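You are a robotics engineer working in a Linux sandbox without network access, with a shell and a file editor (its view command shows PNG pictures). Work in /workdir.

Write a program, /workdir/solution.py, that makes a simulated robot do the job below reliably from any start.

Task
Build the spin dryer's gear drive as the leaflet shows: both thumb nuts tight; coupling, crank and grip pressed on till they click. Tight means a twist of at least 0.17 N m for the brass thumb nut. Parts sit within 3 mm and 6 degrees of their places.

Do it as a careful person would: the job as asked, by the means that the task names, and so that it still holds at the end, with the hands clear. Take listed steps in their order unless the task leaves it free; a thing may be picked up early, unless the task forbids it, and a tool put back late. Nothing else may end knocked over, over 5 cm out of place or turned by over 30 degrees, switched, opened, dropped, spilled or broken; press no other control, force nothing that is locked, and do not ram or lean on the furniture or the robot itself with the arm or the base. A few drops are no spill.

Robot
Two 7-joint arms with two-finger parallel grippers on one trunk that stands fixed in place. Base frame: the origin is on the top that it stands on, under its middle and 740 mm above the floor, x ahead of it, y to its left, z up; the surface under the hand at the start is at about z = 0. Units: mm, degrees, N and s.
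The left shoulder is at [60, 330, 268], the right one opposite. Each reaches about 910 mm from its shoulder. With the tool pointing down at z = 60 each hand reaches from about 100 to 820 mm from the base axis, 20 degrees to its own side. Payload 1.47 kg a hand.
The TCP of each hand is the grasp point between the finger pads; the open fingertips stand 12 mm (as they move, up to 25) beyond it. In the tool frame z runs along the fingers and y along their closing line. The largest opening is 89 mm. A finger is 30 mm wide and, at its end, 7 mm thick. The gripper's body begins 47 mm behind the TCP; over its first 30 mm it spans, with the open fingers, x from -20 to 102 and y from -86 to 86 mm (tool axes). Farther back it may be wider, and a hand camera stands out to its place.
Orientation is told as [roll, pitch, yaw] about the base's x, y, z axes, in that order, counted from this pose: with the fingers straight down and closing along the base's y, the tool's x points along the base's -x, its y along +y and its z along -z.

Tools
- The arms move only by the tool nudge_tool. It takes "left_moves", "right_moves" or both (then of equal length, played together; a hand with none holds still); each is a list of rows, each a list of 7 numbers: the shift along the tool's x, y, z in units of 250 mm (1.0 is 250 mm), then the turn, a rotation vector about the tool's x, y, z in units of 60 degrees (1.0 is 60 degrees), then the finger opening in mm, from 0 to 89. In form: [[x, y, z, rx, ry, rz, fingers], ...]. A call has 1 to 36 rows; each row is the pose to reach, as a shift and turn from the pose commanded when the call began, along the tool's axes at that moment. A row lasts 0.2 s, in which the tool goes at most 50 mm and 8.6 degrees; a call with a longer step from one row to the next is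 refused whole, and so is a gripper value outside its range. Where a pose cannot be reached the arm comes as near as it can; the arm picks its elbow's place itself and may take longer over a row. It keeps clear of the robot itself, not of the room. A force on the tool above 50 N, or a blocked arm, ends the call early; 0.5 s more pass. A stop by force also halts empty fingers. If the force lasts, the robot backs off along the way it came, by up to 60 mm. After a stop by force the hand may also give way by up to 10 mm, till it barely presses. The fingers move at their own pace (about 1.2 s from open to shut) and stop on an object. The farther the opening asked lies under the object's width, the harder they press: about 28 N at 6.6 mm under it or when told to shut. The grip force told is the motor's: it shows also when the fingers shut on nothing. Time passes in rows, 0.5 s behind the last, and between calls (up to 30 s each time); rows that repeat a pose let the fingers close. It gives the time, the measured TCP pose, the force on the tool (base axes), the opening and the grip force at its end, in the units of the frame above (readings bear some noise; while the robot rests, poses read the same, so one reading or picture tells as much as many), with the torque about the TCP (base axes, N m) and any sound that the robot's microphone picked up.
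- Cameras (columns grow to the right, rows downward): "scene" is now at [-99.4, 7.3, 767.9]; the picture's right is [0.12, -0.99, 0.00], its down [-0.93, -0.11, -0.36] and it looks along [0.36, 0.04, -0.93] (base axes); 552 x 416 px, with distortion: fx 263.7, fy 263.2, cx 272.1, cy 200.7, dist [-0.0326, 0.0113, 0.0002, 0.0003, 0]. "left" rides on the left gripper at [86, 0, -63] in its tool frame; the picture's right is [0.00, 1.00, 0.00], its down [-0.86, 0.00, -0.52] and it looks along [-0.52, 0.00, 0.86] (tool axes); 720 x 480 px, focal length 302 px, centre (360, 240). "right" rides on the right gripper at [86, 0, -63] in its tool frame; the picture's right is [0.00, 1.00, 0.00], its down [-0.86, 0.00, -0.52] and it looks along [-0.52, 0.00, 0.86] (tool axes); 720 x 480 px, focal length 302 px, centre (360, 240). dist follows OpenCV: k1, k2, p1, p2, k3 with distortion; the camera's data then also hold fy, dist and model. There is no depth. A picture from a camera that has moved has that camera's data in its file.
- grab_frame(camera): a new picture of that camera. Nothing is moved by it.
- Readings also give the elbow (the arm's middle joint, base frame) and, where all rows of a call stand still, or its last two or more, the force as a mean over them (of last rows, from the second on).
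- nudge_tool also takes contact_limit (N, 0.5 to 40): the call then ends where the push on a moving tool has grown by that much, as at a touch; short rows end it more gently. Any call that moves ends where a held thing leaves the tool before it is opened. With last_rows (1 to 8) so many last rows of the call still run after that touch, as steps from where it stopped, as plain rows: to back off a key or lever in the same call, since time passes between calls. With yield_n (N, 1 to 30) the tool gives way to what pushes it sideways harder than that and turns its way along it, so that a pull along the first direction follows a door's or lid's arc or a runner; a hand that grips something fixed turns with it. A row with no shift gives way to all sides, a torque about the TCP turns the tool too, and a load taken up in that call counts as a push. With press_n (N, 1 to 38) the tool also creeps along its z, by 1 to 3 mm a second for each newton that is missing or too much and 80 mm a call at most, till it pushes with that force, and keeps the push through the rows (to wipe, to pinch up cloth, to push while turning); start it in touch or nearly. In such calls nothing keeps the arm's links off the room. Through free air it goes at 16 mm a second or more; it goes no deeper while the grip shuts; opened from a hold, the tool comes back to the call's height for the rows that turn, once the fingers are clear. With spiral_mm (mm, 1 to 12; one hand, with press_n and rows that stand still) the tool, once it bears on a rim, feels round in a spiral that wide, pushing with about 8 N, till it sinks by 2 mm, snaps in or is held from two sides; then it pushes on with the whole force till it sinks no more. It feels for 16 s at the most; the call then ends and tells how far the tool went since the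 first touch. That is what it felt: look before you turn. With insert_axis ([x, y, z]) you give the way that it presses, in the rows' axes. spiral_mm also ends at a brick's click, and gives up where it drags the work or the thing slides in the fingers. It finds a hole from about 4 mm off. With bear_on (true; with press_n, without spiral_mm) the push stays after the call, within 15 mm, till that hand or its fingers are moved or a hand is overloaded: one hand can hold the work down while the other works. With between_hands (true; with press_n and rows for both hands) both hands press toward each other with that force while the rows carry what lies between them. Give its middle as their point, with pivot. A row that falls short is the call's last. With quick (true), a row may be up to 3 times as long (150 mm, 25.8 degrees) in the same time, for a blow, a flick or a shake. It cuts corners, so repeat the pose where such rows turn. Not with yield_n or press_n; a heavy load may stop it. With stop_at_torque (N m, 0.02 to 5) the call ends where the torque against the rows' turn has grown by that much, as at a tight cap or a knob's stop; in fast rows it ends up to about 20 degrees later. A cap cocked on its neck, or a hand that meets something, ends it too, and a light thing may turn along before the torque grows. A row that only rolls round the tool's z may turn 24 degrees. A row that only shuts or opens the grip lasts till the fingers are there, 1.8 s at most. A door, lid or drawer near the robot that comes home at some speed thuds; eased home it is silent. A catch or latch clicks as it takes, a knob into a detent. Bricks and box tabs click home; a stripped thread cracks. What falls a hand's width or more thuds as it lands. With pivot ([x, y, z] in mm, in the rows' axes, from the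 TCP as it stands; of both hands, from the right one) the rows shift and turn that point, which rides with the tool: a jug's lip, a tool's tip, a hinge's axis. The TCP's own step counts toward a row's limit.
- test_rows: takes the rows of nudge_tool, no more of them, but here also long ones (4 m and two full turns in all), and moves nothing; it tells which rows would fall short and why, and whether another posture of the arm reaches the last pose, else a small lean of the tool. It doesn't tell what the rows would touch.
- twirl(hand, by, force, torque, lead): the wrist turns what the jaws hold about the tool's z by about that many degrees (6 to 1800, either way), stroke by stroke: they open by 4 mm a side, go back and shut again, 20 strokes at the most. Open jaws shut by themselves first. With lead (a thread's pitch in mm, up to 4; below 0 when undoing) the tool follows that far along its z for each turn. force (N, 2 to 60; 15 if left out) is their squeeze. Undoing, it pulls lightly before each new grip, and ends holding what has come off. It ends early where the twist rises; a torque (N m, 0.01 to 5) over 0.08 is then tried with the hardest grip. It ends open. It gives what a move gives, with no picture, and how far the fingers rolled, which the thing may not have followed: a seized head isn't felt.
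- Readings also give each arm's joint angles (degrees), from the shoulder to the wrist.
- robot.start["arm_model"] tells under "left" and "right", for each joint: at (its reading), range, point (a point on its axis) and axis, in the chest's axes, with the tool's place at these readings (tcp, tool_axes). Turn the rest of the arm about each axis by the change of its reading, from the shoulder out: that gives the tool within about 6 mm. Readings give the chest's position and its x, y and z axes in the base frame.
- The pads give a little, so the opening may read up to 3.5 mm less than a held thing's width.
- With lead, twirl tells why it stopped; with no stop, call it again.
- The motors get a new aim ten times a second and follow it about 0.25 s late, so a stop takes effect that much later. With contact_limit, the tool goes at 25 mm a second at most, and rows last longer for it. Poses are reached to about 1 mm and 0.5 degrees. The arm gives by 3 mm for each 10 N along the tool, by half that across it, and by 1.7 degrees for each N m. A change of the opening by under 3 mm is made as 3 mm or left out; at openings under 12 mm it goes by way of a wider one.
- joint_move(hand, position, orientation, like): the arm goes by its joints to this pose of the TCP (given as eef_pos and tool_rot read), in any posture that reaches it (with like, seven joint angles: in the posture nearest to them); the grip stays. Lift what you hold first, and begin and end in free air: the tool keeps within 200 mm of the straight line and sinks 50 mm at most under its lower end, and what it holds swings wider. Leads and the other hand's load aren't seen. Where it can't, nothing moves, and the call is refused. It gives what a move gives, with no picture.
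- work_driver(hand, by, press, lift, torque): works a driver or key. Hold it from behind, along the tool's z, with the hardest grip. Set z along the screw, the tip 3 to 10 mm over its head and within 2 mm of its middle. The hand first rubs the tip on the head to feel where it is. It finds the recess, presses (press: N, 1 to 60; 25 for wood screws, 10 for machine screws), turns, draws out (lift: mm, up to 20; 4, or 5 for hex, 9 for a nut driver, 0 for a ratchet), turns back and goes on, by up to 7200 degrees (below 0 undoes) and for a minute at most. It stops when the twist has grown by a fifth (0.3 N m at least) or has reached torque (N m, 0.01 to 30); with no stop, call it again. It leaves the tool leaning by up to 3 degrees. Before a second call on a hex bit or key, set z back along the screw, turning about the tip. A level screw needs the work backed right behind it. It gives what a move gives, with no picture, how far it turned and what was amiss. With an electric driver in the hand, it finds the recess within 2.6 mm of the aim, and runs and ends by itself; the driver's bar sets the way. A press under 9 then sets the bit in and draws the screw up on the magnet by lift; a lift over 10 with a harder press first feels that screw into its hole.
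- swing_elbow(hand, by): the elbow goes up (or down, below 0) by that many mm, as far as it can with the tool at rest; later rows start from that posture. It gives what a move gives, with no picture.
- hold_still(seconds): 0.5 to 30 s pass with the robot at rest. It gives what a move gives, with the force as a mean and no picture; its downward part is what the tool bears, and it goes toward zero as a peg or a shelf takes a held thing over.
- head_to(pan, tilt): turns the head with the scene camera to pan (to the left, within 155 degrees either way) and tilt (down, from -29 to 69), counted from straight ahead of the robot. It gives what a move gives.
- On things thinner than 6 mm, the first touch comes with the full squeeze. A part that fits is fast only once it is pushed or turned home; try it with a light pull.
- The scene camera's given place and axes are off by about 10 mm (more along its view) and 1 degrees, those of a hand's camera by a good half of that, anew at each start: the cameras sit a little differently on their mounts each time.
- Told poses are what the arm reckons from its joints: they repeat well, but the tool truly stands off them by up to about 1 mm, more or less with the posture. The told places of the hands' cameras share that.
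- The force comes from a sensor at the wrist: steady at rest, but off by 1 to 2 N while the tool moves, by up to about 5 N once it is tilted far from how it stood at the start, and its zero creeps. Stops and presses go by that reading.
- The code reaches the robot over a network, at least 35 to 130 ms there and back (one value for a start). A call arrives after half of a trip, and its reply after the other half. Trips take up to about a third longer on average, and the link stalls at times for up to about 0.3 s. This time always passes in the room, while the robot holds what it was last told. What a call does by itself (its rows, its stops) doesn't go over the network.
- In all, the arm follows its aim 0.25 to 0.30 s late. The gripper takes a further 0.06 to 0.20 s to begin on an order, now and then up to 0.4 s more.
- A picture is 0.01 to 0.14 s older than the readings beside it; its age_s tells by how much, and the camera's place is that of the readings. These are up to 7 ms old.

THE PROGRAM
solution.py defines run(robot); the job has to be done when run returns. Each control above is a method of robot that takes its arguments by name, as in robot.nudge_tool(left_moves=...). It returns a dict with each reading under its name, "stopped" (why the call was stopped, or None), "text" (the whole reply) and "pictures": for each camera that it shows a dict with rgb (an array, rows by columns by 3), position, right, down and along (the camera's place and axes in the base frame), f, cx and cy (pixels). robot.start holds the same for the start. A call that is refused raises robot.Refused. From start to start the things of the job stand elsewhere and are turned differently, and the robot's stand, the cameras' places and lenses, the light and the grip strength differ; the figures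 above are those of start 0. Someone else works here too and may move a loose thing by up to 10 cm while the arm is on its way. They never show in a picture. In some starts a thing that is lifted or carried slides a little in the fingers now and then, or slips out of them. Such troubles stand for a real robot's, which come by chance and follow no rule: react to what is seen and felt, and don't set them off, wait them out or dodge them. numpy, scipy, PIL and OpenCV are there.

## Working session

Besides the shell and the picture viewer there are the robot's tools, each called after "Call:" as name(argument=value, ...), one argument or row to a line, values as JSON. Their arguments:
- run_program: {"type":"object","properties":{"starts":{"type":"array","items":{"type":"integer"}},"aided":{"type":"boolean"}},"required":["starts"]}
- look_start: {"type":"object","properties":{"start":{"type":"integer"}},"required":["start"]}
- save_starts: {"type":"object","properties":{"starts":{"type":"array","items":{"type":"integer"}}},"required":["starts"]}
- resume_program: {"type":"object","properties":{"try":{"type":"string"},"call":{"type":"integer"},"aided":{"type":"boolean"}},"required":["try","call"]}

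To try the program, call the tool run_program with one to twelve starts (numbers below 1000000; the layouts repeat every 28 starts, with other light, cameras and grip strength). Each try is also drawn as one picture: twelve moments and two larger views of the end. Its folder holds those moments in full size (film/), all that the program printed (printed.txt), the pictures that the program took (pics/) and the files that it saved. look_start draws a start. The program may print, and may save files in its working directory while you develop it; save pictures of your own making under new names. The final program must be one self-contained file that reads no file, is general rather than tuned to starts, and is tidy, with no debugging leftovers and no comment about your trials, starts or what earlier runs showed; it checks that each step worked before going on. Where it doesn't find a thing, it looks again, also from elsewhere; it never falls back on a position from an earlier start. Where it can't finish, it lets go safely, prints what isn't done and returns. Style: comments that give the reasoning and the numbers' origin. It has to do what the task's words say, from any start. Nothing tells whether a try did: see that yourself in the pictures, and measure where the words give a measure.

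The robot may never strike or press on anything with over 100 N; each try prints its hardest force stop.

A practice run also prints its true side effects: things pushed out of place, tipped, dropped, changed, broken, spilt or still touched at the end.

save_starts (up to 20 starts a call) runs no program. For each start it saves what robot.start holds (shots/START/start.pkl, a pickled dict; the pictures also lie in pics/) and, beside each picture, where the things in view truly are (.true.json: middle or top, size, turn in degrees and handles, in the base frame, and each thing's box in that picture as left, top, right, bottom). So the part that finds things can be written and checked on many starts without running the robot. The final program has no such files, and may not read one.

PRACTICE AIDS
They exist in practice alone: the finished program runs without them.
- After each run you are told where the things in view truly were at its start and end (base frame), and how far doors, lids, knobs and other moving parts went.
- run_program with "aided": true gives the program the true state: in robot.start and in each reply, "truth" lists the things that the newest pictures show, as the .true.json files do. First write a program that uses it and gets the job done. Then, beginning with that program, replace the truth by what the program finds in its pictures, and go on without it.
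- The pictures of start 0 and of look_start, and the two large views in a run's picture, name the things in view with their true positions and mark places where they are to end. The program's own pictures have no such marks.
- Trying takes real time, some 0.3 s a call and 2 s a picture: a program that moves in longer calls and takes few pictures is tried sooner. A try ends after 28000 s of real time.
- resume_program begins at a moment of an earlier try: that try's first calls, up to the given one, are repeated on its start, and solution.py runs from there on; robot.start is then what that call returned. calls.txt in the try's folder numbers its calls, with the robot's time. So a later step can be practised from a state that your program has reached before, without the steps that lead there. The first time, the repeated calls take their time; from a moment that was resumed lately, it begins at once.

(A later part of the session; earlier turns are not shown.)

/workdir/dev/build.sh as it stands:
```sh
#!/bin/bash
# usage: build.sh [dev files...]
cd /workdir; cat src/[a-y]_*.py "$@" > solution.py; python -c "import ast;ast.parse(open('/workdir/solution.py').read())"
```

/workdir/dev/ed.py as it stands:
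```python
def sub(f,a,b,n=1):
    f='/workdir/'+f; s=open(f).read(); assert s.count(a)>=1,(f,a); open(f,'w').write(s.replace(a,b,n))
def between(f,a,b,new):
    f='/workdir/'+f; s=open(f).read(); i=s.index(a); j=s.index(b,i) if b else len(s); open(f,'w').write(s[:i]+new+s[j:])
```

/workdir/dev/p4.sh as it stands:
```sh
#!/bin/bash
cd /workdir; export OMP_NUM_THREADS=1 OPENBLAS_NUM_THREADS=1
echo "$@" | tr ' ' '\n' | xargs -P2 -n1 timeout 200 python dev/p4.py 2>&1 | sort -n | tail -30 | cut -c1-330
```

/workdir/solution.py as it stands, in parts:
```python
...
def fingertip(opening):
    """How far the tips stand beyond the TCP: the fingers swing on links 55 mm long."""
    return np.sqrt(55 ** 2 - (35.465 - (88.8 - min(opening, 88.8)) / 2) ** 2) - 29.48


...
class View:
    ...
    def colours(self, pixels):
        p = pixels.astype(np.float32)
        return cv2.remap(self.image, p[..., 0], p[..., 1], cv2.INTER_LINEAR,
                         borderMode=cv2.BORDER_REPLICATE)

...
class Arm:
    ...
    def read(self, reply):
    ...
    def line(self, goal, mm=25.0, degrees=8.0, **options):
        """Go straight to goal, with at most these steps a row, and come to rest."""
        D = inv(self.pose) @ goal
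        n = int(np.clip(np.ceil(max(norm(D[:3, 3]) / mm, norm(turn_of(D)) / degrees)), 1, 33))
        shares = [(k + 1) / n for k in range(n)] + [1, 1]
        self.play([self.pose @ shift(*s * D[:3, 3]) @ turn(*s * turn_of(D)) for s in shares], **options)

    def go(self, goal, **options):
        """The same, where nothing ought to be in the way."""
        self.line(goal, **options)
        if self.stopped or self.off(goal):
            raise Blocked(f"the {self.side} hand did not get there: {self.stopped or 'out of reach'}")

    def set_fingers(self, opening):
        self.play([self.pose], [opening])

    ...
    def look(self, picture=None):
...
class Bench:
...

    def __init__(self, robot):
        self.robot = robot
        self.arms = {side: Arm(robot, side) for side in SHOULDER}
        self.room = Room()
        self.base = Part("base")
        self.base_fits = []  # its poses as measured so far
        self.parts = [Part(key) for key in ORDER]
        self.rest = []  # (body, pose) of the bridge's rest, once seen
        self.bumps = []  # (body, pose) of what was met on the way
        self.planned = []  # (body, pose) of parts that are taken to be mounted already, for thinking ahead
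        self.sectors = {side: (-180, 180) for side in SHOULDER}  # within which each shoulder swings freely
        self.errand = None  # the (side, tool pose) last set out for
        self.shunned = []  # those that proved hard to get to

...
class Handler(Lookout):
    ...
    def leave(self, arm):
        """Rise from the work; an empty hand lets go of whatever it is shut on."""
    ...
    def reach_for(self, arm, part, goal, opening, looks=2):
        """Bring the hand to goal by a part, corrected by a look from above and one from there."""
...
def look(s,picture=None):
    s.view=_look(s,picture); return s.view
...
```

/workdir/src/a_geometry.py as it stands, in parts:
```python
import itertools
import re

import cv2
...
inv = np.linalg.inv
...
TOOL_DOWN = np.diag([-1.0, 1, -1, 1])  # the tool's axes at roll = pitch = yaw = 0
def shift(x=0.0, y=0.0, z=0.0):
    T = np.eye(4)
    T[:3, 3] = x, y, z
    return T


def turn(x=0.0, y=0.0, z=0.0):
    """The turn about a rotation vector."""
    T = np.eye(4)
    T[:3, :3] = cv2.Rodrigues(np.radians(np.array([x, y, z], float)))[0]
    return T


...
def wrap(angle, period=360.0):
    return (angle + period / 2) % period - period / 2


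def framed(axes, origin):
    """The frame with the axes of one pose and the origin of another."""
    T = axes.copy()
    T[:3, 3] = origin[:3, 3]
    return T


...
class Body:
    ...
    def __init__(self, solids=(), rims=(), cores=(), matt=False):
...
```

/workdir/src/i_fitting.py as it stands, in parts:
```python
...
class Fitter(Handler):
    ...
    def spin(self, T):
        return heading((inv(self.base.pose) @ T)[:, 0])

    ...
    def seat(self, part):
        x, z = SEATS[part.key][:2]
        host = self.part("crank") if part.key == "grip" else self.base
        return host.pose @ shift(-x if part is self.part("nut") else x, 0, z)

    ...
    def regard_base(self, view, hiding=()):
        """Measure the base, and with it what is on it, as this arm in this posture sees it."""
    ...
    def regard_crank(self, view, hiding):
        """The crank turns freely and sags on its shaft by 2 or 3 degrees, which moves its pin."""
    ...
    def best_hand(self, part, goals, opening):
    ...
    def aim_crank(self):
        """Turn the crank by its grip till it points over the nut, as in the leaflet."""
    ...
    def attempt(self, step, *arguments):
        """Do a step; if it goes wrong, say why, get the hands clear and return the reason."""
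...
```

```bash
cd /workdir && cat src/h_handling.py
```

```text
# ---------------------------------------------------------------------------------------------
# Taking parts up and setting them down
# ---------------------------------------------------------------------------------------------

def rest_for(kind, G):
    """How a part held at G is let go: upright, or so that it tips upright, or else on its side with the hand on top."""
    back, lean = -G[:3, 2], 180 - tilt(G)
    if lean < 72:  # beyond that the wrist would meet the top
        return np.eye(4)
    if lean < 72 + kind.rights:
        T = turn(z=heading(back)) @ turn(y=-min(lean - 55, kind.rights)) @ turn(z=-heading(back))
        return shift(z=-carry(T, kind.body.points)[:, 2].min()) @ T
    sides = [T for T in kind.rests if 10 < tilt(T) < 170]
    if kind.round:
        return sides[0] @ turn(z=90 - heading(back))
    return max(sides, key=lambda T: T[2, :3] @ back)


def finger_corners(width):
    """The middles of the fingers' corners, which are rounded by 4 mm."""
    return box((-12, 12), (-width / 2 - 7, width / 2 + 7), fingertip(width) - np.array([4, 50]))


def hovering(rest, G, width):
    """That pose, raised as far as the fingers at G need to stay off the top."""
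    return shift(z=max(0, 5.5 - carry(rest @ G, finger_corners(width))[:, 2].min())) @ rest


def grasps(part, lay, width, low, top, at=0.0, leans=(0, -25, 25, -45, 45)):
    """For a hold on a part that lies so: its width, the tool poses in the part's frame, and their drawbacks."""
    round, holds, drawbacks = part.kind.round or at == CRANK_ARM, [], []
    if tilt(lay) < 10:
        ways = itertools.product(range(0, 360, 15 if round else 180), leans)
    else:  # the fingers are to close about level
        sides = (0, 180) if abs(lay[2, 1]) < 0.75 else ()
        if round:
            sides = range(0, 360, 30) if tilt(lay) > 170 else heading(lay[2]) + np.array([0, 180])
        ways = [(side, heading((lay @ turn(z=side))[2, [2, 0]]) + lean)
                for side in sides for lean in range(-70, 71, 7)]
    tip, bulk = fingertip(width), hand_balls(width + 16)
    bulk = bulk[bulk[:, 3] > 15]
    slides = box(np.arange(-20, 21), [0], np.arange(-10, 30, 0.5) - tip)
    corners = slides[:, None] + finger_corners(width)
    axis = np.linspace([at, 0, low], [at, 0, top], 40)
    axis = axis[part.body.distance(axis + [0, width / 2 - 1.5, 0]) < 0]  # not the nut's neck
    # A part much shorter than a finger is wide can only be turned over if it is let go a little above the top.
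    stubby = part.kind.round and top < 15 and tilt(lay) > 10
    for side, lean in ways:
        F = shift(at, 0, (low + top) / 2) @ turn(z=side) @ turn(y=lean) @ TOOL_DOWN
        rest = rest_for(part.kind, F)
        # Slide the fingers in their plane till the pads cover the most of the hold's length.
        own, lying, resting = (carry(T @ F, corners)[..., 2].min(1) for T in (np.eye(4), lay, rest))
        drop = np.maximum(5.5 - resting, 0)
        free = (lying >= 5.5) & (drop <= 7 * stubby)
        if not stubby and (tilt(rest) < 10 or part.kind.pitch or at):  # keep off the gear or the crank's arm
            free &= own > low + 3.99
        x, _, z = np.moveaxis(carry(inv(F), axis) - slides[:, None], -1, 0)
        cover = ((abs(x) < 12) & (z < tip - 2) & (z > tip - 45)).mean(1) * free
        k = np.argmax(cover - 0.005 * abs(slides[:, 0]) - 0.03 * drop)
        off_top = all((carry(T @ F @ shift(*slides[k]), bulk[:, :3])[:, 2] > bulk[:, 3] + 3).all()
                      for T in (lay, shift(z=drop[k]) @ rest))
        # Beside the white gear, the spacer has to be held by the pads' edge.
        for aside in (0, -7, 7) if part.key == "spacer" and lean == 0 else (0,):
            if cover[k] > 0.2 and off_top:
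                holds.append(F @ shift(*slides[k]) @ shift(aside))
                still_tilted = min(tilt(rest) / 5, 16) * (tilt(lay) < 170)
                drawbacks.append(6 * (1 - cover[k]) + min(abs(wrap(lean)), 60) / 30 + still_tilted + drop[k] / 3)
    return width, np.reshape(holds, (-1, 4, 4)), np.array(drawbacks)


def endwise_grasps(part, lay):
    """The same with the fingers closing along a lying part's axis; they serve to lay it down elsewhere."""
    x, low, top = CRANK_WEB if part.key == "crank" else (0, 0, part.body.points[:, 2].max())
    width, holds = top - low, []
    for side, lean in itertools.product((-90, 90), (0, -25, 25)):
        G = shift(x, 0, (low + top) / 2) @ turn(z=heading(lay[2]) + lean) @ turn(y=-90) @ turn(z=side)
        to_top = (carry(lay @ G, finger_corners(width))[:, 2].min() - 5.5) / -(lay @ G)[2, 2]
        holds.append(G @ shift(z=min(to_top, 10 - fingertip(width))))
    return width, np.array(holds), np.array([18, 20, 20] * 2)


def all_grasps(part, cramped):
    """Every family of grasps for a part as it lies; where it is cramped, also with the pads' edges."""
    kind, families = part.kind, []
    spare = kind.spare_holds if cramped or part.fallen or part.key == "crank" else ()
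    floor = carry(part.pose, part.body.points)[:, 2].min()  # a fallen part may lie on something flat
    for lay in [part.pose] + [shift(z=-floor) @ part.pose] * bool(part.fallen and floor > 3):
        families += [grasps(part, lay, *hold) for hold in (kind.hold, *spare)]
        if cramped and tilt(lay) < 10:
            families.append(grasps(part, lay, *kind.hold, leans=(-12, 12, -35, 35, -55, 55)))
        if abs(tilt(lay) - 90) < 45 and not kind.pitch % 120:
            families.append(endwise_grasps(part, lay))
    return [(width, holds @ shift(aside), drawbacks + abs(aside) / 2)
            for width, holds, drawbacks in families if len(holds) for aside in ((0, -7, 7) if cramped else (0,))]


def touch_points(part, way):
    """Points on top of a part: over its middle, and 10 mm along that way if it is as high there."""
    middles = np.array([(lump.min(0) + lump.max(0)) / 2 for lump in part.body.lumps])
    middle = carry(part.pose, middles[norm(middles - part.body.middle, axis=1).argmin()])
    plumbs = [middle + offset + box([0], [0], np.arange(60)) for offset in (0, 10 * way / norm(way))]
    tops = [top for plumb in plumbs for top in plumb[part.body.distance(carry(inv(part.pose), plumb)) < 0][-1:]]
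    return [top for top in tops if top[2] >= tops[0][2] - 1]


def touches(point):
    """Tool poses in which the shut fingertips touch a point from above; a leaning hand does so with its lower edge."""
    poses, tips = [], box((-12, 12), (-3.5, 3.5), [fingertip(0) - 4])
    for a, lean, roll in itertools.product(range(0, 360, 20), (0, 20, 35, 50), (0, 90, 180, 270)):
        T = turn(z=a) @ turn(y=lean) @ turn(z=roll) @ TOOL_DOWN
        corners = carry(T, tips)
        poses.append(shift(*point + [0, 0, 4] - corners[corners[:, 2] < corners[:, 2].min() + 1].mean(0)) @ T)
    return poses


def mouth_agrees(view, T):
    """1 if the grip's end that faces the camera bears its pose out, -1 if not: only its foot has a dark hole."""
    eye, length = carry(inv(T), view.eye), KINDS["grip"].body.points[:, 2].max()
    end = np.clip(eye[2], 0, length)
    if abs(eye[2] - end) < 0.2 * norm(eye):  # neither end faces it
        return 0
    hole, face = (view.colours(view.project(carry(T, [ring(r, end + z) for z in range(-3, 4)]))).mean(2) for r in (2, 6.5))
    # The hole is under a quarter as bright as the face round it.
    return 1 if (np.median(hole, 1) < np.percentile(face, 25, axis=1) / 2).any() == (end == 0) else -1


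def true_spin(view, kind, T, others):
    """Turn a toothed part about its axis till its teeth fit the picture."""
    fits = [view.fit(kind.body, T @ turn(z=a), [1, 1, 0, 0, 0, 4], others=others, reach=3)
            for a in np.arange(0, kind.pitch - 1, min(kind.pitch / 3, 12))]
    return max(fits, key=lambda U: view.match(kind.body, U, others))


def true_length(view, T, others):
    """Slide the bridge along its length, either way round, till its holes fit the picture."""
    U = max((T @ shift(x) @ turn(z=a) for x in range(-100, 101) for a in (0, 180)), key=lambda U: view.support(HOLES, U, others))
    return view.fit(KINDS["bridge"].body, U, [2, 1, 0, 0, 0, 1], others=others, reach=4)


class Handler(Lookout):
    THERE = 0.33  # the least share of its edges by which a part is known again from close by

    def come_over(self, arm, goal):
        self.travel(arm, goal, self.RISE)
        arm.clear_z = arm.pose[2, 3]

    def leave(self, arm):
        """Rise from the work; an empty hand lets go of whatever it is shut on."""
        if arm.clear_z is not None:
            if not arm.load and arm.asked == 0:
                arm.set_fingers(arm.opening + 8)
            arm.line(above(arm.pose, max(arm.clear_z - arm.pose[2, 3], 0)), mm=15)
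            arm.clear_z = None
        self.feel_load(arm)

    def feel_load(self, arm):
        if arm.load and arm.opening < 3:
            part, arm.load = arm.load[0], None
            part.lose(arm.pose[:3, 3], fallen=True)
            raise Trouble(f"the {part.kind.name} slipped out of the fingers")

    def doubt(self, part):
        """Have a part looked for anew."""
        self.mirages.append((part.key, part.pose[:3, 3]))
        part.lose(part.pose[:3, 3])

    def find_again(self, view, part, first):
        """Measure a part anew, at first from above and then from between the fingers; if it isn't there, it is lost."""
        others, middle = self.things([part]), shift(*carry(part.pose, part.body.middle))
        guesses, fits = [part.pose], []
        if first and part.kind.two_ended and (part.fallen or part.key == "grip"):
            guesses.append(part.body.flipped(part.pose, 1))
        # A sighting from afar can be off by a centimetre, and long sides fit anywhere along their length.
        offsets = [(0, 0, 0), *ring(9, 0, n=8)] if first and part.key != "bridge" else [(0, 0, 0)]
        for (flipped, guess), offset in itertools.product(enumerate(guesses), offsets):
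            T = view.fit(part.body, shift(*offset) @ guess, [3, 3, 0, 0, 0, 4], middle, others, reach=10 if first else 6)
            mouth = mouth_agrees(view, T) if part.key == "grip" else 0
            fits.append((view.support(part.body, T, others) * (1 + 0.6 * mouth - 0.04 * flipped), T))
        T = max(fits, key=lambda one: one[0])[1]
        if part.kind.pitch and tilt(T) < 10:
            T = true_spin(view, part.kind, T, others)
        if part.key == "bridge" and first:
            T = true_length(view, T, others)
        # Between the fingers it lies in their shadow. The bridge's straight sides would fit anywhere along it.
        marks = HOLES if part.key == "bridge" else part.body
        if view.match(marks, T, others) < self.THERE * (1 if first and marks is not HOLES else 0.65):
            self.doubt(part)
            raise Trouble(f"the {part.kind.name} is not where it was")
        self.settle(part, T)

    def reach_for(self, arm, part, goal, opening, looks=2):
        """Bring the hand to goal by a part, corrected by a look from above and one from there."""
        arm.set_fingers(opening)
        self.come_over(arm, goal)
        for k in range(looks):
            before = part.pose
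            self.find_again(arm.look(), part, first=k == 0)
            spins_freely = part.kind.round and before[2, 2] * part.pose[2, 2] > 0.96
            change = (framed(before, part.pose) if spins_freely else part.pose) @ inv(before)
            if norm(turn_of(change)) > 12 or norm((change @ goal - goal)[:2, 3]) > 15:
                raise Trouble(f"the {part.kind.name} lies otherwise than it seemed")
            goal = change @ goal
            arm.go(goal, mm=5, contact_limit=8)
        return goal

    def take(self, arm, part, G, width, opening):
        goal = self.reach_for(arm, part, part.pose @ G, opening)
        arm.set_fingers(0)
        if not -3.5 < arm.opening - width < 2:  # the pads give a little
            raise Blocked(f"the fingers missed the {part.kind.name}")
        # Shutting has pushed the part to the middle between the pads.
        T = arm.pose @ shift(y=-(inv(arm.pose) @ goal)[1, 3]) @ inv(arm.pose) @ part.pose
        view = arm.look()
        T = view.fit(part.body, T, [1, 1, 0, 0, 0, 2], shift(*arm.pose[:3, 3]), self.things([part]), reach=4)
        arm.load, part.lay, part.attempts, part.trail = (part, inv(view.tool) @ T), T, 0, []
        part.lose(T[:3, 3])
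        arm.line(above(arm.pose, 12), mm=3, contact_limit=15)  # ten times the heaviest part's weight
        self.feel_load(arm)
        if arm.stopped:
            arm.load, part.fallen = None, True
            raise Blocked(f"the {part.kind.name} is caught")
        self.leave(arm)

    def regard_load(self, arm, view):
        """Measure how the part sits in the fingers, for it may have slid or swung between the pads.

        One picture can't tell a shift along the line of sight, so only a shift by its weight is allowed.
        """
        part, held = arm.load
        pads = framed(turn(z=heading(view.tool[:, 1]) - 90), view.tool @ shift(z=15))

        def fitted(down, swing):
            guess = pads @ shift(z=-down) @ turn(y=swing) @ inv(pads) @ view.tool @ held
            T = view.fit(part.body, guess, [0, 0.2, 2, 0, 5 * bool(swing), 0], pads, reach=4)
            return view.match(part.body, T) - 0.08 * bool(down) - 0.08 * bool(swing), T

        T = max((fitted(down, swing) for down in (0, -6, -3, 3, 6, 9, 12) for swing in (0, -14, -7, -2, 2, 7, 14)),
                key=lambda one: one[0])[1]
        arm.load = part, inv(view.tool) @ T
        return T

    def spots(self, part, sides):
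        """Poses on the top, free all round and in easy reach of these arms."""
        cells = self.room.cells[::6, ::6].reshape(-1, 3) + [0, 0, 8]
        low = np.min([body.distance(carry(inv(T), cells)) for body, T in self.things([part])], axis=0)
        tall = np.min([self.room.distance(cells), 2 * self.room.inside(self.room.edges, cells)]
                      + [body.distance(cells) for body, _ in STAND], axis=0)
        here = part.last_place if part.pose is None else part.pose[:3, 3]
        way = sum(norm((cells - end)[:, :2], axis=1) for end in (here, self.base.pose[:3, 3]))
        worth = np.minimum(low - min(part.body.radius, 40), 50) + np.minimum(tall, 140) / 2 - way / 25
        for at in part.stations[1:]:  # if it has been moved in vain, other places get their turn
            worth -= 25 * (norm(cells - at, axis=1) < 70)
        for side in sides:
            worth -= np.maximum(abs(norm((cells - SHOULDER[side])[:, :2], axis=1) - 470) - 150, 0)
            worth -= 100 * self.cut_off(side, swing_to(side, cells))
        poses = []
        for _ in range(4):
            best = cells[np.argmax(worth)]
            worth[norm(cells - best, axis=1) < 90] = -np.inf
            poses += [shift(*best[:2]) @ turn(z=a) @ shift(*-part.body.middle[:2]) for a in range(0, 360, 36)]
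        return np.array([T for T in poses if gap(part.body, T, self.things([part])) > 10] or poses)

    def next_holds(self, part, rest, side):
        """A width and a few tool poses by which a part that rests so would best be taken next."""
        if tilt(rest) < 10:
            width, holds, _ = grasps(part, rest, *part.kind.hold, leans=[0])
        else:
            families = [grasps(part, rest, *hold) for hold in (part.kind.hold, *part.kind.spare_holds)]
            width, holds, drawbacks = min(families, key=lambda family: family[2].min(initial=99))
            holds = holds[drawbacks < drawbacks.min() + 5]
        return width, holds[::max(1, len(holds) // 5)]

    def set_down(self, arm, fit_side):
        """Set the load down where the arm of fit_side can take it better."""
        part, held = arm.load
        rest, spots = rest_for(part.kind, inv(held)), self.spots(part, {arm.side, fit_side})
        places, lay = spots @ rest, rest if tilt(rest) > 60 else np.eye(4)
        width, holds = self.next_holds(part, lay, fit_side)
        onward = self.rate(fit_side, [T @ lay @ G for T in spots for G in holds], width + 16).reshape(len(spots), -1).max(1)
        worth = self.rate(arm.side, [hovering(T, inv(held), arm.opening) @ inv(held) for T in places], arm.opening + 16)
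        if worth.max() <= 0:
            raise Trouble(f"there is no place for the {part.kind.name}")
        merit = np.minimum(worth, onward.clip(0, 16)) + worth / 10 - norm((places - self.base.pose)[:, :2, 3], axis=1) / 150
        self.put(arm, places[np.argmax(np.where(worth > 0, merit, -np.inf))])

    def put(self, arm, place):
        """Lower the load till it touches. If it then tips, or sat otherwise than thought, it has to be looked for."""
        part = arm.load[0]

        def goal(up=0):
            return shift(z=up) @ hovering(place, inv(arm.load[1]), arm.opening) @ inv(arm.load[1])

        self.come_over(arm, goal())
        for up, speed, force in (20, 5, 6), (6, 4, 6), (-8, 1.5, 3):
            arm.line(goal(up), mm=speed, degrees=4, contact_limit=force)
            self.feel_load(arm)
            if arm.stopped:
                break
            if up == 20:
                self.regard_load(arm, arm.look())
        part.pose, part.trail, part.stations = place, [], part.stations + [place[:3, 3]]
        if abs((arm.pose - goal())[2, 3]) > 4 or 5 < tilt(place) < 60:
            part.lose(place[:3, 3], fallen=True)
        arm.load = None
        arm.set_fingers(arm.opening + 16)
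        self.leave(arm)

    def ways_out(self, part):
        """The three least crowded ways for a part to slide, each with its crowding."""
        bulk, things = carry(part.pose, part.body.filling(150)), self.things([part]) + STAND

        def crowding(way):
            gaps = np.min([body.distance(carry(inv(T), bulk + way)) for body, T in things], axis=0)
            return np.exp(-np.minimum(gaps, self.room.distance(bulk + way) - 20).clip(-10) / np.array([[3], [15]])).mean(1)

        ways = ring(35, 0, n=24)
        if part.kind.round and abs(tilt(part.pose) - 90) < 5:  # across its axis it would roll away
            ways = ways[abs(ways @ part.pose[:3, 2]) > 31]
        costs = [crowding(way)[1] + sum(crowding(way * share)[0] for share in (0.25, 0.5, 0.75, 1)) for way in ways]
        return [(ways[k], costs[k]) for k in np.argsort(costs)[:3]]

    def drag(self, part):
        """Slide a part that no hand can get round out into the open, under the shut fingertips."""
        ways = self.ways_out(part)
        for top in touch_points(part, ways[0][0]):
            goals = touches(top)
            choices = [(min(worth, 10) / cost * -T[2, 2], side, T, way) for way, cost in ways for side in self.arms
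                       for T, worth in zip(goals, np.minimum(*(self.rate(side, shift(*end) @ goals, 0, [part])
                                                               for end in (0 * way, way))))]
            merit, side, goal, way = max(choices, key=lambda choice: choice[0])
            if merit > 0:
                break
        else:
            self.shunned.clear()
            self.doubt(part)
            raise Trouble(f"no hand can get at the {part.kind.name}")
        arm = self.arms[side]
        self.reach_for(arm, part, above(goal, 14), 0, looks=1)
        arm.line(above(arm.pose, -20), mm=1.5, contact_limit=2)
        # The fingertips hold better on a part than the part does on the top, where it slides at a third of the push.
        arm.play([shift(*way * share) @ arm.pose for share in np.linspace(0, 1, 12)], press_n=3)
        part.lose(top + way, fallen=True)
        self.leave(arm)
```

```bash
cd /workdir && sed -n 1,215p src/i_fitting.py
```

```text
# ---------------------------------------------------------------------------------------------
# Building the drive
# ---------------------------------------------------------------------------------------------

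# For each part, from the stack of measured heights: x and z of its seat on the base (the grip's on
# the crank), how far above that its pin ends, and how far above it a light push may leave it.
SEATS = {
    "pinion": (PIN_X["pinion"], 12, 24, 2.5),
    "white": (PIN_X["white"], 12, 32.5, 2.5),
    "spacer": (PIN_X["yellow"], PLATE_TOP, 30, 2.5),
    "yellow": (PIN_X["yellow"], 23, 17, 2.5),
    "bridge": (0, PILLAR_TOP, 40.5, 2.5),
    "nut": (STUD_X, 52, 11, 8),  # its thread takes 6 mm above the bridge
    "coupling": (PIN_X["pinion"], 59, 9, 8.5),
    "crank": (PIN_X["yellow"], 74, 11, 6),
    "grip": (CRANK_ARM, 12.5, 25, 15),
}
PRESSED = {"coupling": 16, "crank": 12.2, "grip": 37.9}  # and the height on which to press them
FASTENED = ("nut", *PRESSED)
MESHES = {"white": ("pinion", 0), "yellow": ("white", 0.5)}  # its 12-toothed mate, its own phase


def fit_to_mount(part, G, width, within):
    """Whether the tool at G has a part by its proper hold, and along its axis to within that angle."""
    return tilt(G) > 180 - within and norm(G[:2, 3]) < 16 and width < part.kind.hold[0] + 5


class Fitter(Handler):
    TIGHT = 0.26  # N m: half as much again as the task asks, for the wrist reads to about 0.04

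    def part(self, key):
        return next(p for p in self.parts if p.key == key)

    def spin(self, T):
        return heading((inv(self.base.pose) @ T)[:, 0])

    def mark_spin(self, key):
        part = self.part(key)
        return np.angle(part.votes) / (2 * np.pi) * part.kind.mark[1]

    def seat(self, part):
        x, z = SEATS[part.key][:2]
        host = self.part("crank") if part.key == "grip" else self.base
        return host.pose @ shift(-x if part is self.part("nut") else x, 0, z)

    def spins(self, part):
        """The turns on its seat with which a part goes on."""
        if part.key in MESHES:
            # The mate stands towards +x: where it shows a tooth, this gear has to show a gap.
            mate, phase = MESHES[part.key]
            mate_teeth = (self.mark_spin(mate) - 180) / 30
            return (np.arange(round(360 / part.kind.pitch)) + 0.5 - mate_teeth - phase) * part.kind.pitch
        if part.key == "crank":
            return [180 + self.mark_spin("yellow")]
        return range(0, 360, 15) if part.kind.round else [0]

    def rate_mounting(self, side, part, holds, width, most=36):
        """The worth of mounting a part, for each of these tool poses in its frame and each spin."""
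        spins = self.spins(part)
        spins = spins[::max(1, len(spins) // most)]
        goals = [self.seat(part) @ turn(z=a) @ G for G in holds for a in spins]
        return self.rate(side, goals, width + 8, [part]).reshape(len(holds), -1)

    def next_holds(self, part, rest, side):
        width, holds = super().next_holds(part, rest, side)
        if tilt(rest) < 10 and not part.kind.round:  # the hand's turn on it is then its turn over the base
            holds = holds[[self.rate_mounting(side, part, holds, width).argmax()]]
        return width, holds

    def fit_arm(self, part):
        """The side whose arm can mount a part best, and the worth that is good enough for that."""
        width, holds, _ = grasps(part, shift(z=100), *part.kind.hold)
        holds = [G for G in holds if G[2, 2] < -0.99 and abs(G[1, 0]) < 0.01]
        best = {side: self.rate_mounting(side, part, holds, width, 12).max() for side in self.arms}
        side = max(best, key=best.get)
        if best[side] <= 0:
            raise Trouble(f"no hand can get to the {part.kind.name}'s place")
        return side, min(8, 0.7 * best[side])

    def ways_to_take(self, part, fit_side, enough, cramped):
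        """(merit, side, hold, width, opening): best such that it can be mounted as held, else set down better."""
        choices = []
        for (width, holds, drawbacks), side in itertools.product(all_grasps(part, cramped), self.arms):
            opening = width + (7 if cramped else 16)
            # A fallen part may lie against a pin, which would get between the fingers too.
            worth = self.rate(side, part.pose @ holds, (opening, width + 2) if part.fallen else opening, [part])
            far = norm(self.base.pose[:3, 3] - SHOULDER[side]) / 100  # the far arm has to push the other one aside
            plumb = [k for k, G in enumerate(holds)
                     if worth[k] >= enough and fit_to_mount(part, G, width, 5) and tilt(part.pose) < 10]
            mounting = self.rate_mounting(side, part, holds[plumb], width, 6).max(1) if plumb else []
            choices += [(100 + min(worth[k], m, 14) + (worth[k] + m) / 20 - far, side, holds[k], width, opening)
                        for k, m in zip(plumb, mounting) if m >= enough]
            if any(choice[0] > 50 for choice in choices):
                continue
            places = self.spots(part, {side, fit_side})
            for k in [k for k in np.argsort(drawbacks - worth) if worth[k] > 0][:12]:
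                goals = places @ hovering(rest_for(part.kind, holds[k]), holds[k], width) @ holds[k]
                setting = self.rate(side, goals, width + 16, [part]).max()
                if setting > 0:
                    choices.append((min(worth[k], setting, 18) - drawbacks[k] - far / 2, side, holds[k], width, opening))
        return choices

    def pick(self, part, fit_side, enough):
        choices = self.ways_to_take(part, fit_side, enough, cramped=False)
        if not choices:
            self.scout()
            choices = self.ways_to_take(part, fit_side, enough, cramped=True)
        if not choices:
            return self.drag(part)
        whim = 4 * np.clip(len(part.stations) - 2, 0, 3)  # if it has been moved in vain, other grasps get their turn
        _, side, *grasp = max(choices, key=lambda choice: choice[0] + whim * RANDOM.random())
        self.take(self.arms[side], part, *grasp)

    def free_up(self, part):
        """Take up a part that the growing drive would shut in, to move it into the open."""
        if part.pose is None or norm((part.pose - self.base.pose)[:3, 3]) > 220:
            return
        side = min(SHOULDER, key=lambda side: norm(SHOULDER[side] - self.base.pose[:3, 3]))
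        self.planned = [(p.body, self.seat(p) @ turn(z=self.spins(p)[0])) for p in self.parts[:self.parts.index(part)]]
        later = self.ways_to_take(part, side, np.inf, cramped=False)
        self.planned = []
        if not later and self.ways_to_take(part, side, np.inf, cramped=True):
            self.pick(part, side, np.inf)

    def look_for(self, part):
        """Find a lost part. One that fell may lie on anything near, or may have dropped onto its pin."""
        places = [at for at in [*part.trail[::-1], self.base.pose[:3, 3]]
                  if part.fallen and all(norm((at - done)[:2]) > 90 for done in part.circled)]
        if not places:
            part.circled = []
            return self.search([self.study(arm) for arm in self.arms.values()
                                if part.trail and norm(arm.pose[:3, 3] - part.last_place) < 300])
        part.circled.append(places[0])
        views = self.circle(places[0])
        on_top = [(score * self.credit(key, T), key, T) for view in views for score, key, T in self.spot(view, [part])]
        on_pin = [self.seat(part) @ shift(z=up) @ turn(z=self.spins(part)[0]) for up in (0, SEATS[part.key][3] - 2)]
        found = free_sightings(views, part.key, places[0], self.things(), [T for *_, T in on_top] + on_pin)
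        score, T = max(((score * self.credit(part.key, T), T) for score, T in found), key=lambda one: one[0], default=(0, None))
        if score < self.SURE:  # if it has rolled far, only one picture may show it
            self.assign([one for one in on_top if one[0] > self.SURE], [part])
            return
        self.settle(part, T)
        on = inv(self.seat(part)) @ part.pose
        if norm(on[:2, 3]) < 3 and tilt(on) < 8 and on[2, 3] < SEATS[part.key][3] + 2.5:
            self.inspect(views[-1], part)
            part.done = part.key not in FASTENED

    def regard_base(self, view, hiding=()):
        """Measure the base, and with it what is on it, as this arm in this posture sees it."""
        placed = [p for p in self.parts if p.placed]
        fixed = [p for p in placed if p.done and p.key not in ("crank", "grip")]
        # The base is screwed down, so each fit begins amid the earlier ones and their errors don't add up.
        self.base_fits.append(self.base.pose)
        usual = np.median(self.base_fits[1:] or self.base_fits, axis=0)
        reset = shift(*usual[:2, 3]) @ turn(z=heading(usual[:, 0])) @ inv(self.base.pose)
        T = view.fit(FITTINGS, reset @ self.base.pose, [1, 1, 0.3, 0, 0, 0.3],
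                     riders=[(p.kind.plain, reset @ self.seat(p)) for p in fixed],
                     others=[*hiding, *[(p.body, p.pose) for p in placed if p not in fixed]])
        for p in placed + [self.base]:
            p.pose = T @ inv(self.base.pose) @ p.pose
        for part in [p for p in placed if p.kind.mark]:
            self.regard_mark(view, part, [*hiding, *self.things([part])])

    def regard_mark(self, view, part, others):
        """Teeth are faint in one picture, so all pictures vote on them, the newer ones more."""
        (mark, pitch), shares = part.kind.mark, np.arange(8) / 8
        fits = [view.match(mark, framed(self.base.pose, part.pose) @ turn(z=s * pitch), others) for s in shares]
        part.votes = 0.7 * part.votes + np.dot(fits, np.exp(2j * np.pi * shares))

    def regard_crank(self, view, hiding):
        """The crank turns freely and sags on its shaft by 2 or 3 degrees, which moves its pin."""
        crank = self.part("crank")
        others = [*hiding, *self.things([crank, self.part("grip")])]
        seat = framed(turn(z=heading(crank.pose[:, 0])), self.seat(crank))
        fits = [view.fit(crank.body, seat @ turn(z=a) @ turn(y=sag), [0.5, 0, 0, 0, 2, 3], seat, others, reach=4)
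                for a in (0, -3, 3, -6, 6) for sag in (1, 3.5)]
        crank.pose = max(fits, key=lambda U: view.match(crank.body, U, others))

    def mount(self, arm, spin):
        part, (_, _, entry, slack) = arm.load[0], SEATS[arm.load[0].key]

        def goal(up=0.0):
            return self.seat(part) @ shift(z=up) @ turn(z=spin) @ inv(arm.load[1])

        part.attempts += 1
        self.come_over(arm, goal())
        stands = [goal(entry + 12)]
        if part.key == "bridge":  # right over its place it would hide the whole base
            stands = [stands[0] @ shift(y=y) for y in (-45, 45)]
        arm.go(stands[np.argmax(self.rate(arm.side, stands, arm.opening))], mm=5, contact_limit=6)
        view = arm.look()
        hiding = [(part.body, self.regard_load(arm, view))]
        self.regard_base(view, hiding)
        if part.key == "grip":
            self.regard_crank(view, hiding)
        if norm((goal(entry + 12) - arm.pose)[:2, 3]) > 5:
            arm.go(goal(entry + 12), mm=5, contact_limit=6)
        arm.go(goal(entry + 3), mm=2, degrees=4, contact_limit=6)
        arm.clicked = False
        self.insert(arm, goal()[2, 3], slack)
        if part.key == "crank":  # the leaflet has it point over the nut; the gears turn with it
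            self.twist(arm, np.linspace(0, wrap(180 - self.spin(arm.pose @ arm.load[1])), 12).clip(-45, 45), repeat=2)
        if part.key in PRESSED:  # above about 22 N a part slides in the fingers
            arm.push(19, arm.pose[2, 3] - goal()[2, 3] + 8)
        self.feel_load(arm)
        part.pose = framed(turn(z=heading((arm.pose @ arm.load[1])[:, 0])), self.seat(part))
        part.placed, part.votes, part.done, arm.load = True, 0j, arm.clicked, None
        arm.set_fingers(arm.opening + 8)
        self.leave(arm)
        if not part.done:
            self.inspect(arm.look(), part)
            part.done = part.key not in FASTENED

    def twist(self, arm, angles, repeat=0, **options):
```

```bash
cd /workdir && sed -n 216,430p src/i_fitting.py; cat src/y_run.py
```

```text
        """Turn the load about its own axis."""
        held = arm.load[1]
        arm.play([arm.pose @ held @ turn(z=a) @ inv(held) for a in [*angles] + [angles[-1]] * repeat], **options)

    def insert(self, arm, seat_z, slack):
        """Lower the load onto its pin, feeling for the pin and for the gaps between teeth."""
        part = arm.load[0]
        swing = {"white": 7, "yellow": 6, "bridge": 1, "crank": 14}.get(part.key, 4)  # over half a tooth
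        for wide, way in itertools.product((1, 2), ("lower", "spiral", "twist")):
            if way == "lower":
                way_down = self.seat(part)[:3, 2] * (seat_z - 3 - arm.pose[2, 3])
                arm.line(shift(*way_down) @ arm.pose, mm=2, contact_limit=4)
            elif way == "spiral":
                arm.play([arm.pose] * 3, press_n=8, spiral_mm=1 + wide)
            else:
                self.twist(arm, wide * swing * np.sin(np.linspace(0, 2 * np.pi, 25)), press_n=5)
            self.feel_load(arm)
            # The arm gives by 0.3 mm for each newton, which its readings don't show.
            if arm.pose[2, 3] - seat_z < slack or arm.clicked:
                return
        raise Trouble(f"the {part.kind.name} won't go on")

    def inspect(self, view, part):
        """See that a part is on its pin, and how far above its seat."""
        part.placed = False
        self.regard_base(view, [(part.body, part.pose)])
        if part.key == "grip":
            self.regard_crank(view, [(part.body, part.pose)])
        others, seat, (*_, slack) = self.things([part]), self.seat(part), SEATS[part.key]
        stand = seat @ turn(z=heading((inv(seat) @ part.pose)[:, 0])) @ turn(y=2 * (part.key == "crank"))
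        loose = [1, 1, 3, 1, 1, 3] if part.key == "grip" else [0.4, 0.4, 3, 0, 2 * (part.key == "crank"), 3]
        fits = [view.fit(part.body, stand @ shift(z=up), loose, stand, others, reach=reach)
                for up in np.arange(0, slack + 10, 3) for reach in (4, 10)]
        T = max(fits, key=lambda U: view.match(part.body, U, others))
        if view.match(part.body, T, others) < self.THERE:
            part.lose(T[:3, 3], fallen=True)
            raise Trouble(f"the {part.kind.name} is not on its pin")
        part.pose, height = T, T[2, 3] - seat[2, 3]
        if height > slack + 2.5:  # a picture from above tells a height to about that
            raise Trouble(f"the {part.kind.name} sits too high")
        part.placed = True
        if part.kind.mark:
            self.regard_mark(view, part, others)
        return height

    def find_again(self, view, part, first):
        if part.placed:
            self.inspect(view, part)
        else:
            super().find_again(view, part, first)

    def best_hand(self, part, goals, opening):
        worth = {side: self.rate(side, goals, opening, [part]) for side in self.arms}
        # A hand that is over the part already may as well stay as it is.
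        _, side, k = max((w - min(norm(self.arms[side].pose - above(goals[k], self.RISE)), 30) / 10, side, k)
                         for side in worth for k, w in enumerate(worth[side]))
        if worth[side][k] <= 0:
            raise Trouble(f"no hand can get to the {part.kind.name}")
        return self.arms[side], goals[k]

    def press(self, part):
        """Press a part home with the shut fingertips, which lie across one of the coupling's dogs."""
        goals = [part.pose @ turn(z=a) @ shift(z=PRESSED[part.key] + 4 + fingertip(0)) @ TOOL_DOWN
                 for a in range(30, 360, 60)]
        arm, goal = self.best_hand(part, goals, 0)
        self.reach_for(arm, part, goal, 0, looks=1)
        arm.clicked = False
        arm.line(shift(z=-10) @ arm.pose, mm=1.5, contact_limit=4)
        arm.push(44, SEATS[part.key][3] + 3)  # the robot stops by itself at 50 N
        part.done = arm.clicked
        self.leave(arm)
        if not part.done:
            raise Trouble(f"the {part.kind.name} has not clicked")

    def free_rolls(self, arm, nut, opening):
        """The ends of the longest stroke, of up to 168 degrees, that wrist and room allow."""
        rolls = np.arange(-168, 169, 12)
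        Q = arm.joints + np.outer(SENSE[arm.side] * rolls, np.eye(7)[6])
        free = (abs(Q[:, 6]) < 165) & (self.air(arm.side, Q, hand_balls(opening), [nut], close=True).min(1) > 4)
        first = rolls[~free & (rolls < 0)].max(initial=-180) + 12
        last = rolls[~free & (rolls > 0)].min(initial=180) - 12
        stroke = min(last - first, 168)
        if stroke < 36:
            raise Trouble("there is no room to turn the nut")
        first = np.clip(-stroke // 2, first, last - stroke)
        self.make_room(arm, Q[(rolls >= first) & (rolls <= first + stroke)])
        return first, first + stroke

    def screw(self, nut):
        """Run a nut down in quick strokes, then tighten it with the hardest grip."""
        width, low, _ = nut.kind.hold
        goals = [nut.pose @ turn(z=a) @ shift(z=low + fingertip(width)) @ TOOL_DOWN for a in range(0, 360, 15)]
        arm, goal = self.best_hand(nut, goals, width + 9)
        self.reach_for(arm, nut, goal, width + 9)
        roll, (first, last) = 0, self.free_rolls(arm, nut, width + 13)
        turns, push = SEATS["nut"][3] + 1, 0.6  # the thread's pitch is 1 mm; the push, in mm, makes about 2 N

        def grip_anew(back, rise):
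            shares = np.linspace(0, 1, int(np.ceil(abs(back) / 24)) + 1).tolist() + [1] * 3
            arm.play([arm.pose @ shift(z=-s * rise) @ turn(z=s * back) for s in shares], [width + 9] * (len(shares) - 1) + [0])
            if arm.stopped or abs(arm.opening - width) > 3:
                raise Trouble(f"the fingers lost the nut: {arm.stopped}")

        for k in range(int(360 * turns / (last - first)) + 1):
            grip_anew(first - roll, push if k else 0)
            start, stroke = arm.pose, last - first
            shares = np.linspace(0, 1, int(np.ceil(stroke / 24)) + 1)[1:].tolist() + [1]
            arm.play([start @ shift(z=s * (stroke / 360 + push)) @ turn(z=s * stroke) for s in shares], stop_at_torque=0.15)
            roll = first + (heading((inv(start) @ arm.pose)[:, 0]) + 6) % 360 - 6
            if arm.stopped:
                break
        for _ in range(4):
            grip_anew(first - roll, 0)
            start = arm.pose
            twist = arm.tighten(min(last - first, 90), self.TIGHT)
            roll = first + heading((inv(start) @ arm.pose)[:, 0])
            if twist > 0.8 * self.TIGHT:
                break
        else:
            nut.placed = False  # its thread has not taken: it is lifted off and set on anew
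            raise Trouble("the nut does not get tight")
        self.leave(arm)
        nut.done = self.inspect(arm.look(), nut) < 3.5
        if not nut.done:
            raise Trouble("the nut binds before it is down")

    def advance(self, part):
        """Do whatever comes next for this part."""
        arm = next((arm for arm in self.arms.values() if arm.load), None)
        if part.placed:
            return self.screw(part) if part.key == "nut" else self.press(part)
        if part.pose is None and not arm:
            return self.look_for(part)
        fit_side, enough = self.fit_arm(part)
        if not arm:
            return self.pick(part, fit_side, enough)
        G = inv(arm.load[1])
        worth = self.rate_mounting(arm.side, part, [G], arm.opening)[0]
        # A part that lay aslant may have shifted as the fingers shut: it is stood up and taken anew.
        sits_well = fit_to_mount(part, G, arm.opening, 12) and tilt(part.lay) < 10
        if sits_well and worth.max() >= 0.6 * enough and part.attempts < 2:
            self.mount(arm, self.spins(part)[np.argmax(worth)])
        else:
            self.set_down(arm, fit_side)

    def aim_crank(self):
        """Turn the crank by its grip till it points over the nut, as in the leaflet."""
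        grip, crank = self.part("grip"), self.part("crank")
        width, low, _ = grip.kind.hold
        for _ in range(3):
            goals = [shift(*self.seat(grip)[:3, 3]) @ turn(z=a) @ shift(z=low + 5 + fingertip(width)) @ TOOL_DOWN
                     for a in range(0, 360, 15)]
            arm, goal = self.best_hand(grip, goals, width + 16)
            self.reach_for(arm, grip, goal, width + 16, looks=0)
            view, before = arm.look(), self.seat(grip)
            self.regard_base(view)
            self.regard_crank(view, [(grip.body, before)])
            grip.pose, miss = self.seat(grip), wrap(180 - self.spin(crank.pose))
            if abs(miss) < 3:  # half of what the task allows
                return
            arm.go(shift(*(grip.pose - before)[:3, 3]) @ goal, mm=5, contact_limit=6)
            arm.set_fingers(0)
            shaft = self.seat(crank)
            swing = shaft @ turn(z=miss) @ inv(shaft)
            arm.line(framed(arm.pose, swing @ arm.pose), mm=2, contact_limit=8)
            crank.pose, grip.pose = swing @ crank.pose, swing @ grip.pose
            self.leave(arm)

    def attempt(self, step, *arguments):
        """Do a step; if it goes wrong, say why, get the hands clear and return the reason."""
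        try:
            step(*arguments)
        except (Trouble, self.robot.Refused) as trouble:
            print(trouble)
            if isinstance(trouble, Blocked) and "held thing" not in str(trouble):
                self.shunned.append(self.errand)
            if step != self.leave:
                for arm in self.arms.values():
                    self.attempt(self.leave, arm)
            return str(trouble)

    def build(self):
        if all(self.attempt(self.survey) for _ in range(2)):
            return
        for part in self.parts[1:]:
            self.attempt(self.free_up, part)
            self.let_go()
        for part in self.parts:
            troubles, self.shunned = [], []
            # Give up after 40 steps, or when the same trouble has come six times.
            while not part.done:
                if len(troubles) == 40 or any(troubles.count(one) == 6 for one in troubles if one):
                    return
                troubles.append(self.attempt(self.advance, part))
            part.pose = framed(part.pose, self.seat(part))
        if self.attempt(self.aim_crank):
            self.attempt(self.aim_crank)

    def let_go(self):
        """Leave nothing in the hands: failing a better place, a part is lowered right where it is."""
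        for arm in self.arms.values():
            for _ in range(3):
                if arm.load:
                    self.attempt(self.set_down, arm, arm.side)
            if arm.load:
                arm.clear_z, arm.load = arm.pose[2, 3], None
                arm.line(shift(z=-arm.clear_z) @ arm.pose, mm=5, contact_limit=4)
                arm.set_fingers(arm.opening + 16)
                self.attempt(self.leave, arm)


def run(robot):
    fitter = Fitter(robot)
    fitter.build()
    fitter.let_go()
    undone = [part.kind.name for part in fitter.parts if not part.done]
    print("Not done: " + ", ".join(undone) if undone else "The gear drive is built.")
```

```bash
cd /workdir && nproc && cat dev/p4.py | head -40 && timeout 570 dev/p4.sh $(seq 0 27)
```

```text
2
exec(open('/workdir/dev/mock.py').read())
for st in map(int,sys.argv[1:]):
    b=mock(st); OUT.clear(); t0=time.time()
    b.find_sectors()
    for p in b.parts[1:]:
        n=len(OUT); b.attempt(b.free_up,p); b.let_go()
        if len(OUT)>n: OUT.append('<'+p.key[:2])
    for p in b.parts:
        b.shunned=[]; OUT.append('|'+p.key[:2])
        if p.pose is None: p.pose=b.seat(p)@turn(z=b.spins(p)[0]); p.placed=True; continue
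        for k in range(9):
            try: b.advance(p)
            except Trouble as e:
                if OUT[-1]!="[%s]"%str(e)[4:30]: OUT.append("[%s]"%str(e)[4:30])
                b.shunned.append(b.errand); [b.leave(a) for a in b.arms.values()]
            if p.done: break
        else:
            OUT.append('FAIL'); p.pose=b.seat(p)@turn(z=b.spins(p)[0]); p.placed=True
            for a in b.arms.values(): a.load=None
    print(st,' '.join(OUT),'%.0fs'%(time.time()-t0),flush=True)
```

```bash
cd /workdir && export OMP_NUM_THREADS=1 OPENBLAS_NUM_THREADS=1; time timeout 200 python dev/p4.py 0; ps aux --sort=-%cpu | head -5
```

```text
0 |pi l9 M11 |wh r26 M26 |sp r23 M15 |ye l20/25 r25 M26 |br r14 M26 |nu l16/25 r17 M16 s168 |nu r19 M15 s168 |co l15 M12 |cr r3/34 r15 M26 |gr r19/55 r14 M22 57s
USER       PID %CPU %MEM    VSZ   RSS TTY      STAT START   TIME COMMAND
root       460  0.4  0.0      0     0 ?        I    Jan03   2:06 [kdamond.0]
root         1  0.4  0.3  66212 13816 ?        S<Ll Jan03   1:58 /process_api --firecracker-init --addr 0.0.0.0:2024 --max-ws-buffer-size 32768 --block-local-connections --log-vsock-port 5002 --control-vsock-port 5001 --listen-vsock-port 2024 --tcp-readiness-only --auth-required
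root        43  0.0  0.0      0     0 ?        SN   Jan03   0:06 [khugepaged]
real	0m57.707s
user	0m50.578s
sys	0m1.311s
```

```bash
cd /workdir && cp -r src /tmp/src_ctx10 && cat > /tmp/e1.py <<'EOF'
exec(open('dev/ed.py').read())
sub('src/a_geometry.py', 'import itertools\nimport re\n', '''"""Build the spin dryer's gear drive.

The hand cameras find the base and the ten parts by matching measured models to edges and colours.
In the leaflet's order each part is then taken, stood up if it lies, and lowered onto its pin by
feel. The nuts are screwed down to a measured twist; coupling, crank and grip are pressed till
their click is heard. A part that has been moved or has fallen is looked for and taken anew.
"""

import itertools
import re
''')
between('src/i_fitting.py', '    def aim_crank(self):', '    def attempt(self, step', '''    def aim_crank(self):
        """See whether the crank points over the nut, as in the leaflet; if not, turn it by its grip."""
        grip, crank = self.part("grip"), self.part("crank")
        width, low, _ = grip.kind.hold
        goals = [shift(*self.seat(grip)[:3, 3]) @ turn(z=a) @ shift(z=low + 5 + fingertip(width)) @ TOOL_DOWN
                 for a in range(0, 360, 15)]
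        arm, goal = self.best_hand(grip, goals, width + 16)
        self.reach_for(arm, grip, goal, width + 16, looks=0)
        view, before = arm.look(), self.seat(grip)
        self.regard_base(view)
        self.regard_crank(view, [(grip.body, before)])
        grip.pose, miss = self.seat(grip), wrap(180 - self.spin(crank.pose))
        self.aimed = abs(miss) < 3  # half of what the task allows
        if self.aimed:
            return
        arm.go(shift(*(grip.pose - before)[:3, 3]) @ goal, mm=5, contact_limit=6)
        arm.set_fingers(0)
        shaft = self.seat(crank)
        swing = shaft @ turn(z=miss) @ inv(shaft)
        arm.line(framed(arm.pose, swing @ arm.pose), mm=2, contact_limit=8)
        crank.pose, grip.pose = swing @ crank.pose, swing @ grip.pose
        self.leave(arm)

''')
sub('src/i_fitting.py', '''        if self.attempt(self.aim_crank):
            self.attempt(self.aim_crank)
''', '''        for _ in range(5):
            if not self.aimed:
                self.attempt(self.aim_crank)
''')
sub('src/i_fitting.py', '''    def part(self, key):
        return next(''', '''    def __init__(self, robot):
        super().__init__(robot)
        self.aimed = False  # whether the crank has been seen to point as in the leaflet

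    def part(self, key):
        return next(''')
sub('src/y_run.py', '''    undone = [part.kind.name for part in fitter.parts if not part.done]
''', '''    undone = [part.kind.name for part in fitter.parts if not part.done]
    if not fitter.aimed:
        undone.append("turning the crank to its place")
''')
EOF
cat dev/ed.py; python /tmp/e1.py; grep -n "def attempt" -A3 src/i_fitting.py; dev/build.sh; wc solution.py; grep -n "aim_crank" dev/*.py | head
```

```text
def sub(f,a,b,n=1):
    f='/workdir/'+f; s=open(f).read(); assert s.count(a)>=1,(f,a); open(f,'w').write(s.replace(a,b,n))
def between(f,a,b,new):
    f='/workdir/'+f; s=open(f).read(); i=s.index(a); j=s.index(b,i) if b else len(s); open(f,'w').write(s[:i]+new+s[j:])
388:    def attempt(self, step, *arguments):
389-        """Do a step; if it goes wrong, say why, get the hands clear and return the reason."""
390-        try:
391-            step(*arguments)
  2224  15259 119005 solution.py
dev/x3.py:69:    def aim_crank(s): log('AIM'); super().aim_crank()
```

```bash
cd /workdir && (nohup dev/p4.sh $(seq 0 27) > /tmp/p4.out 2>&1 &)
```

```text
(no output)
```

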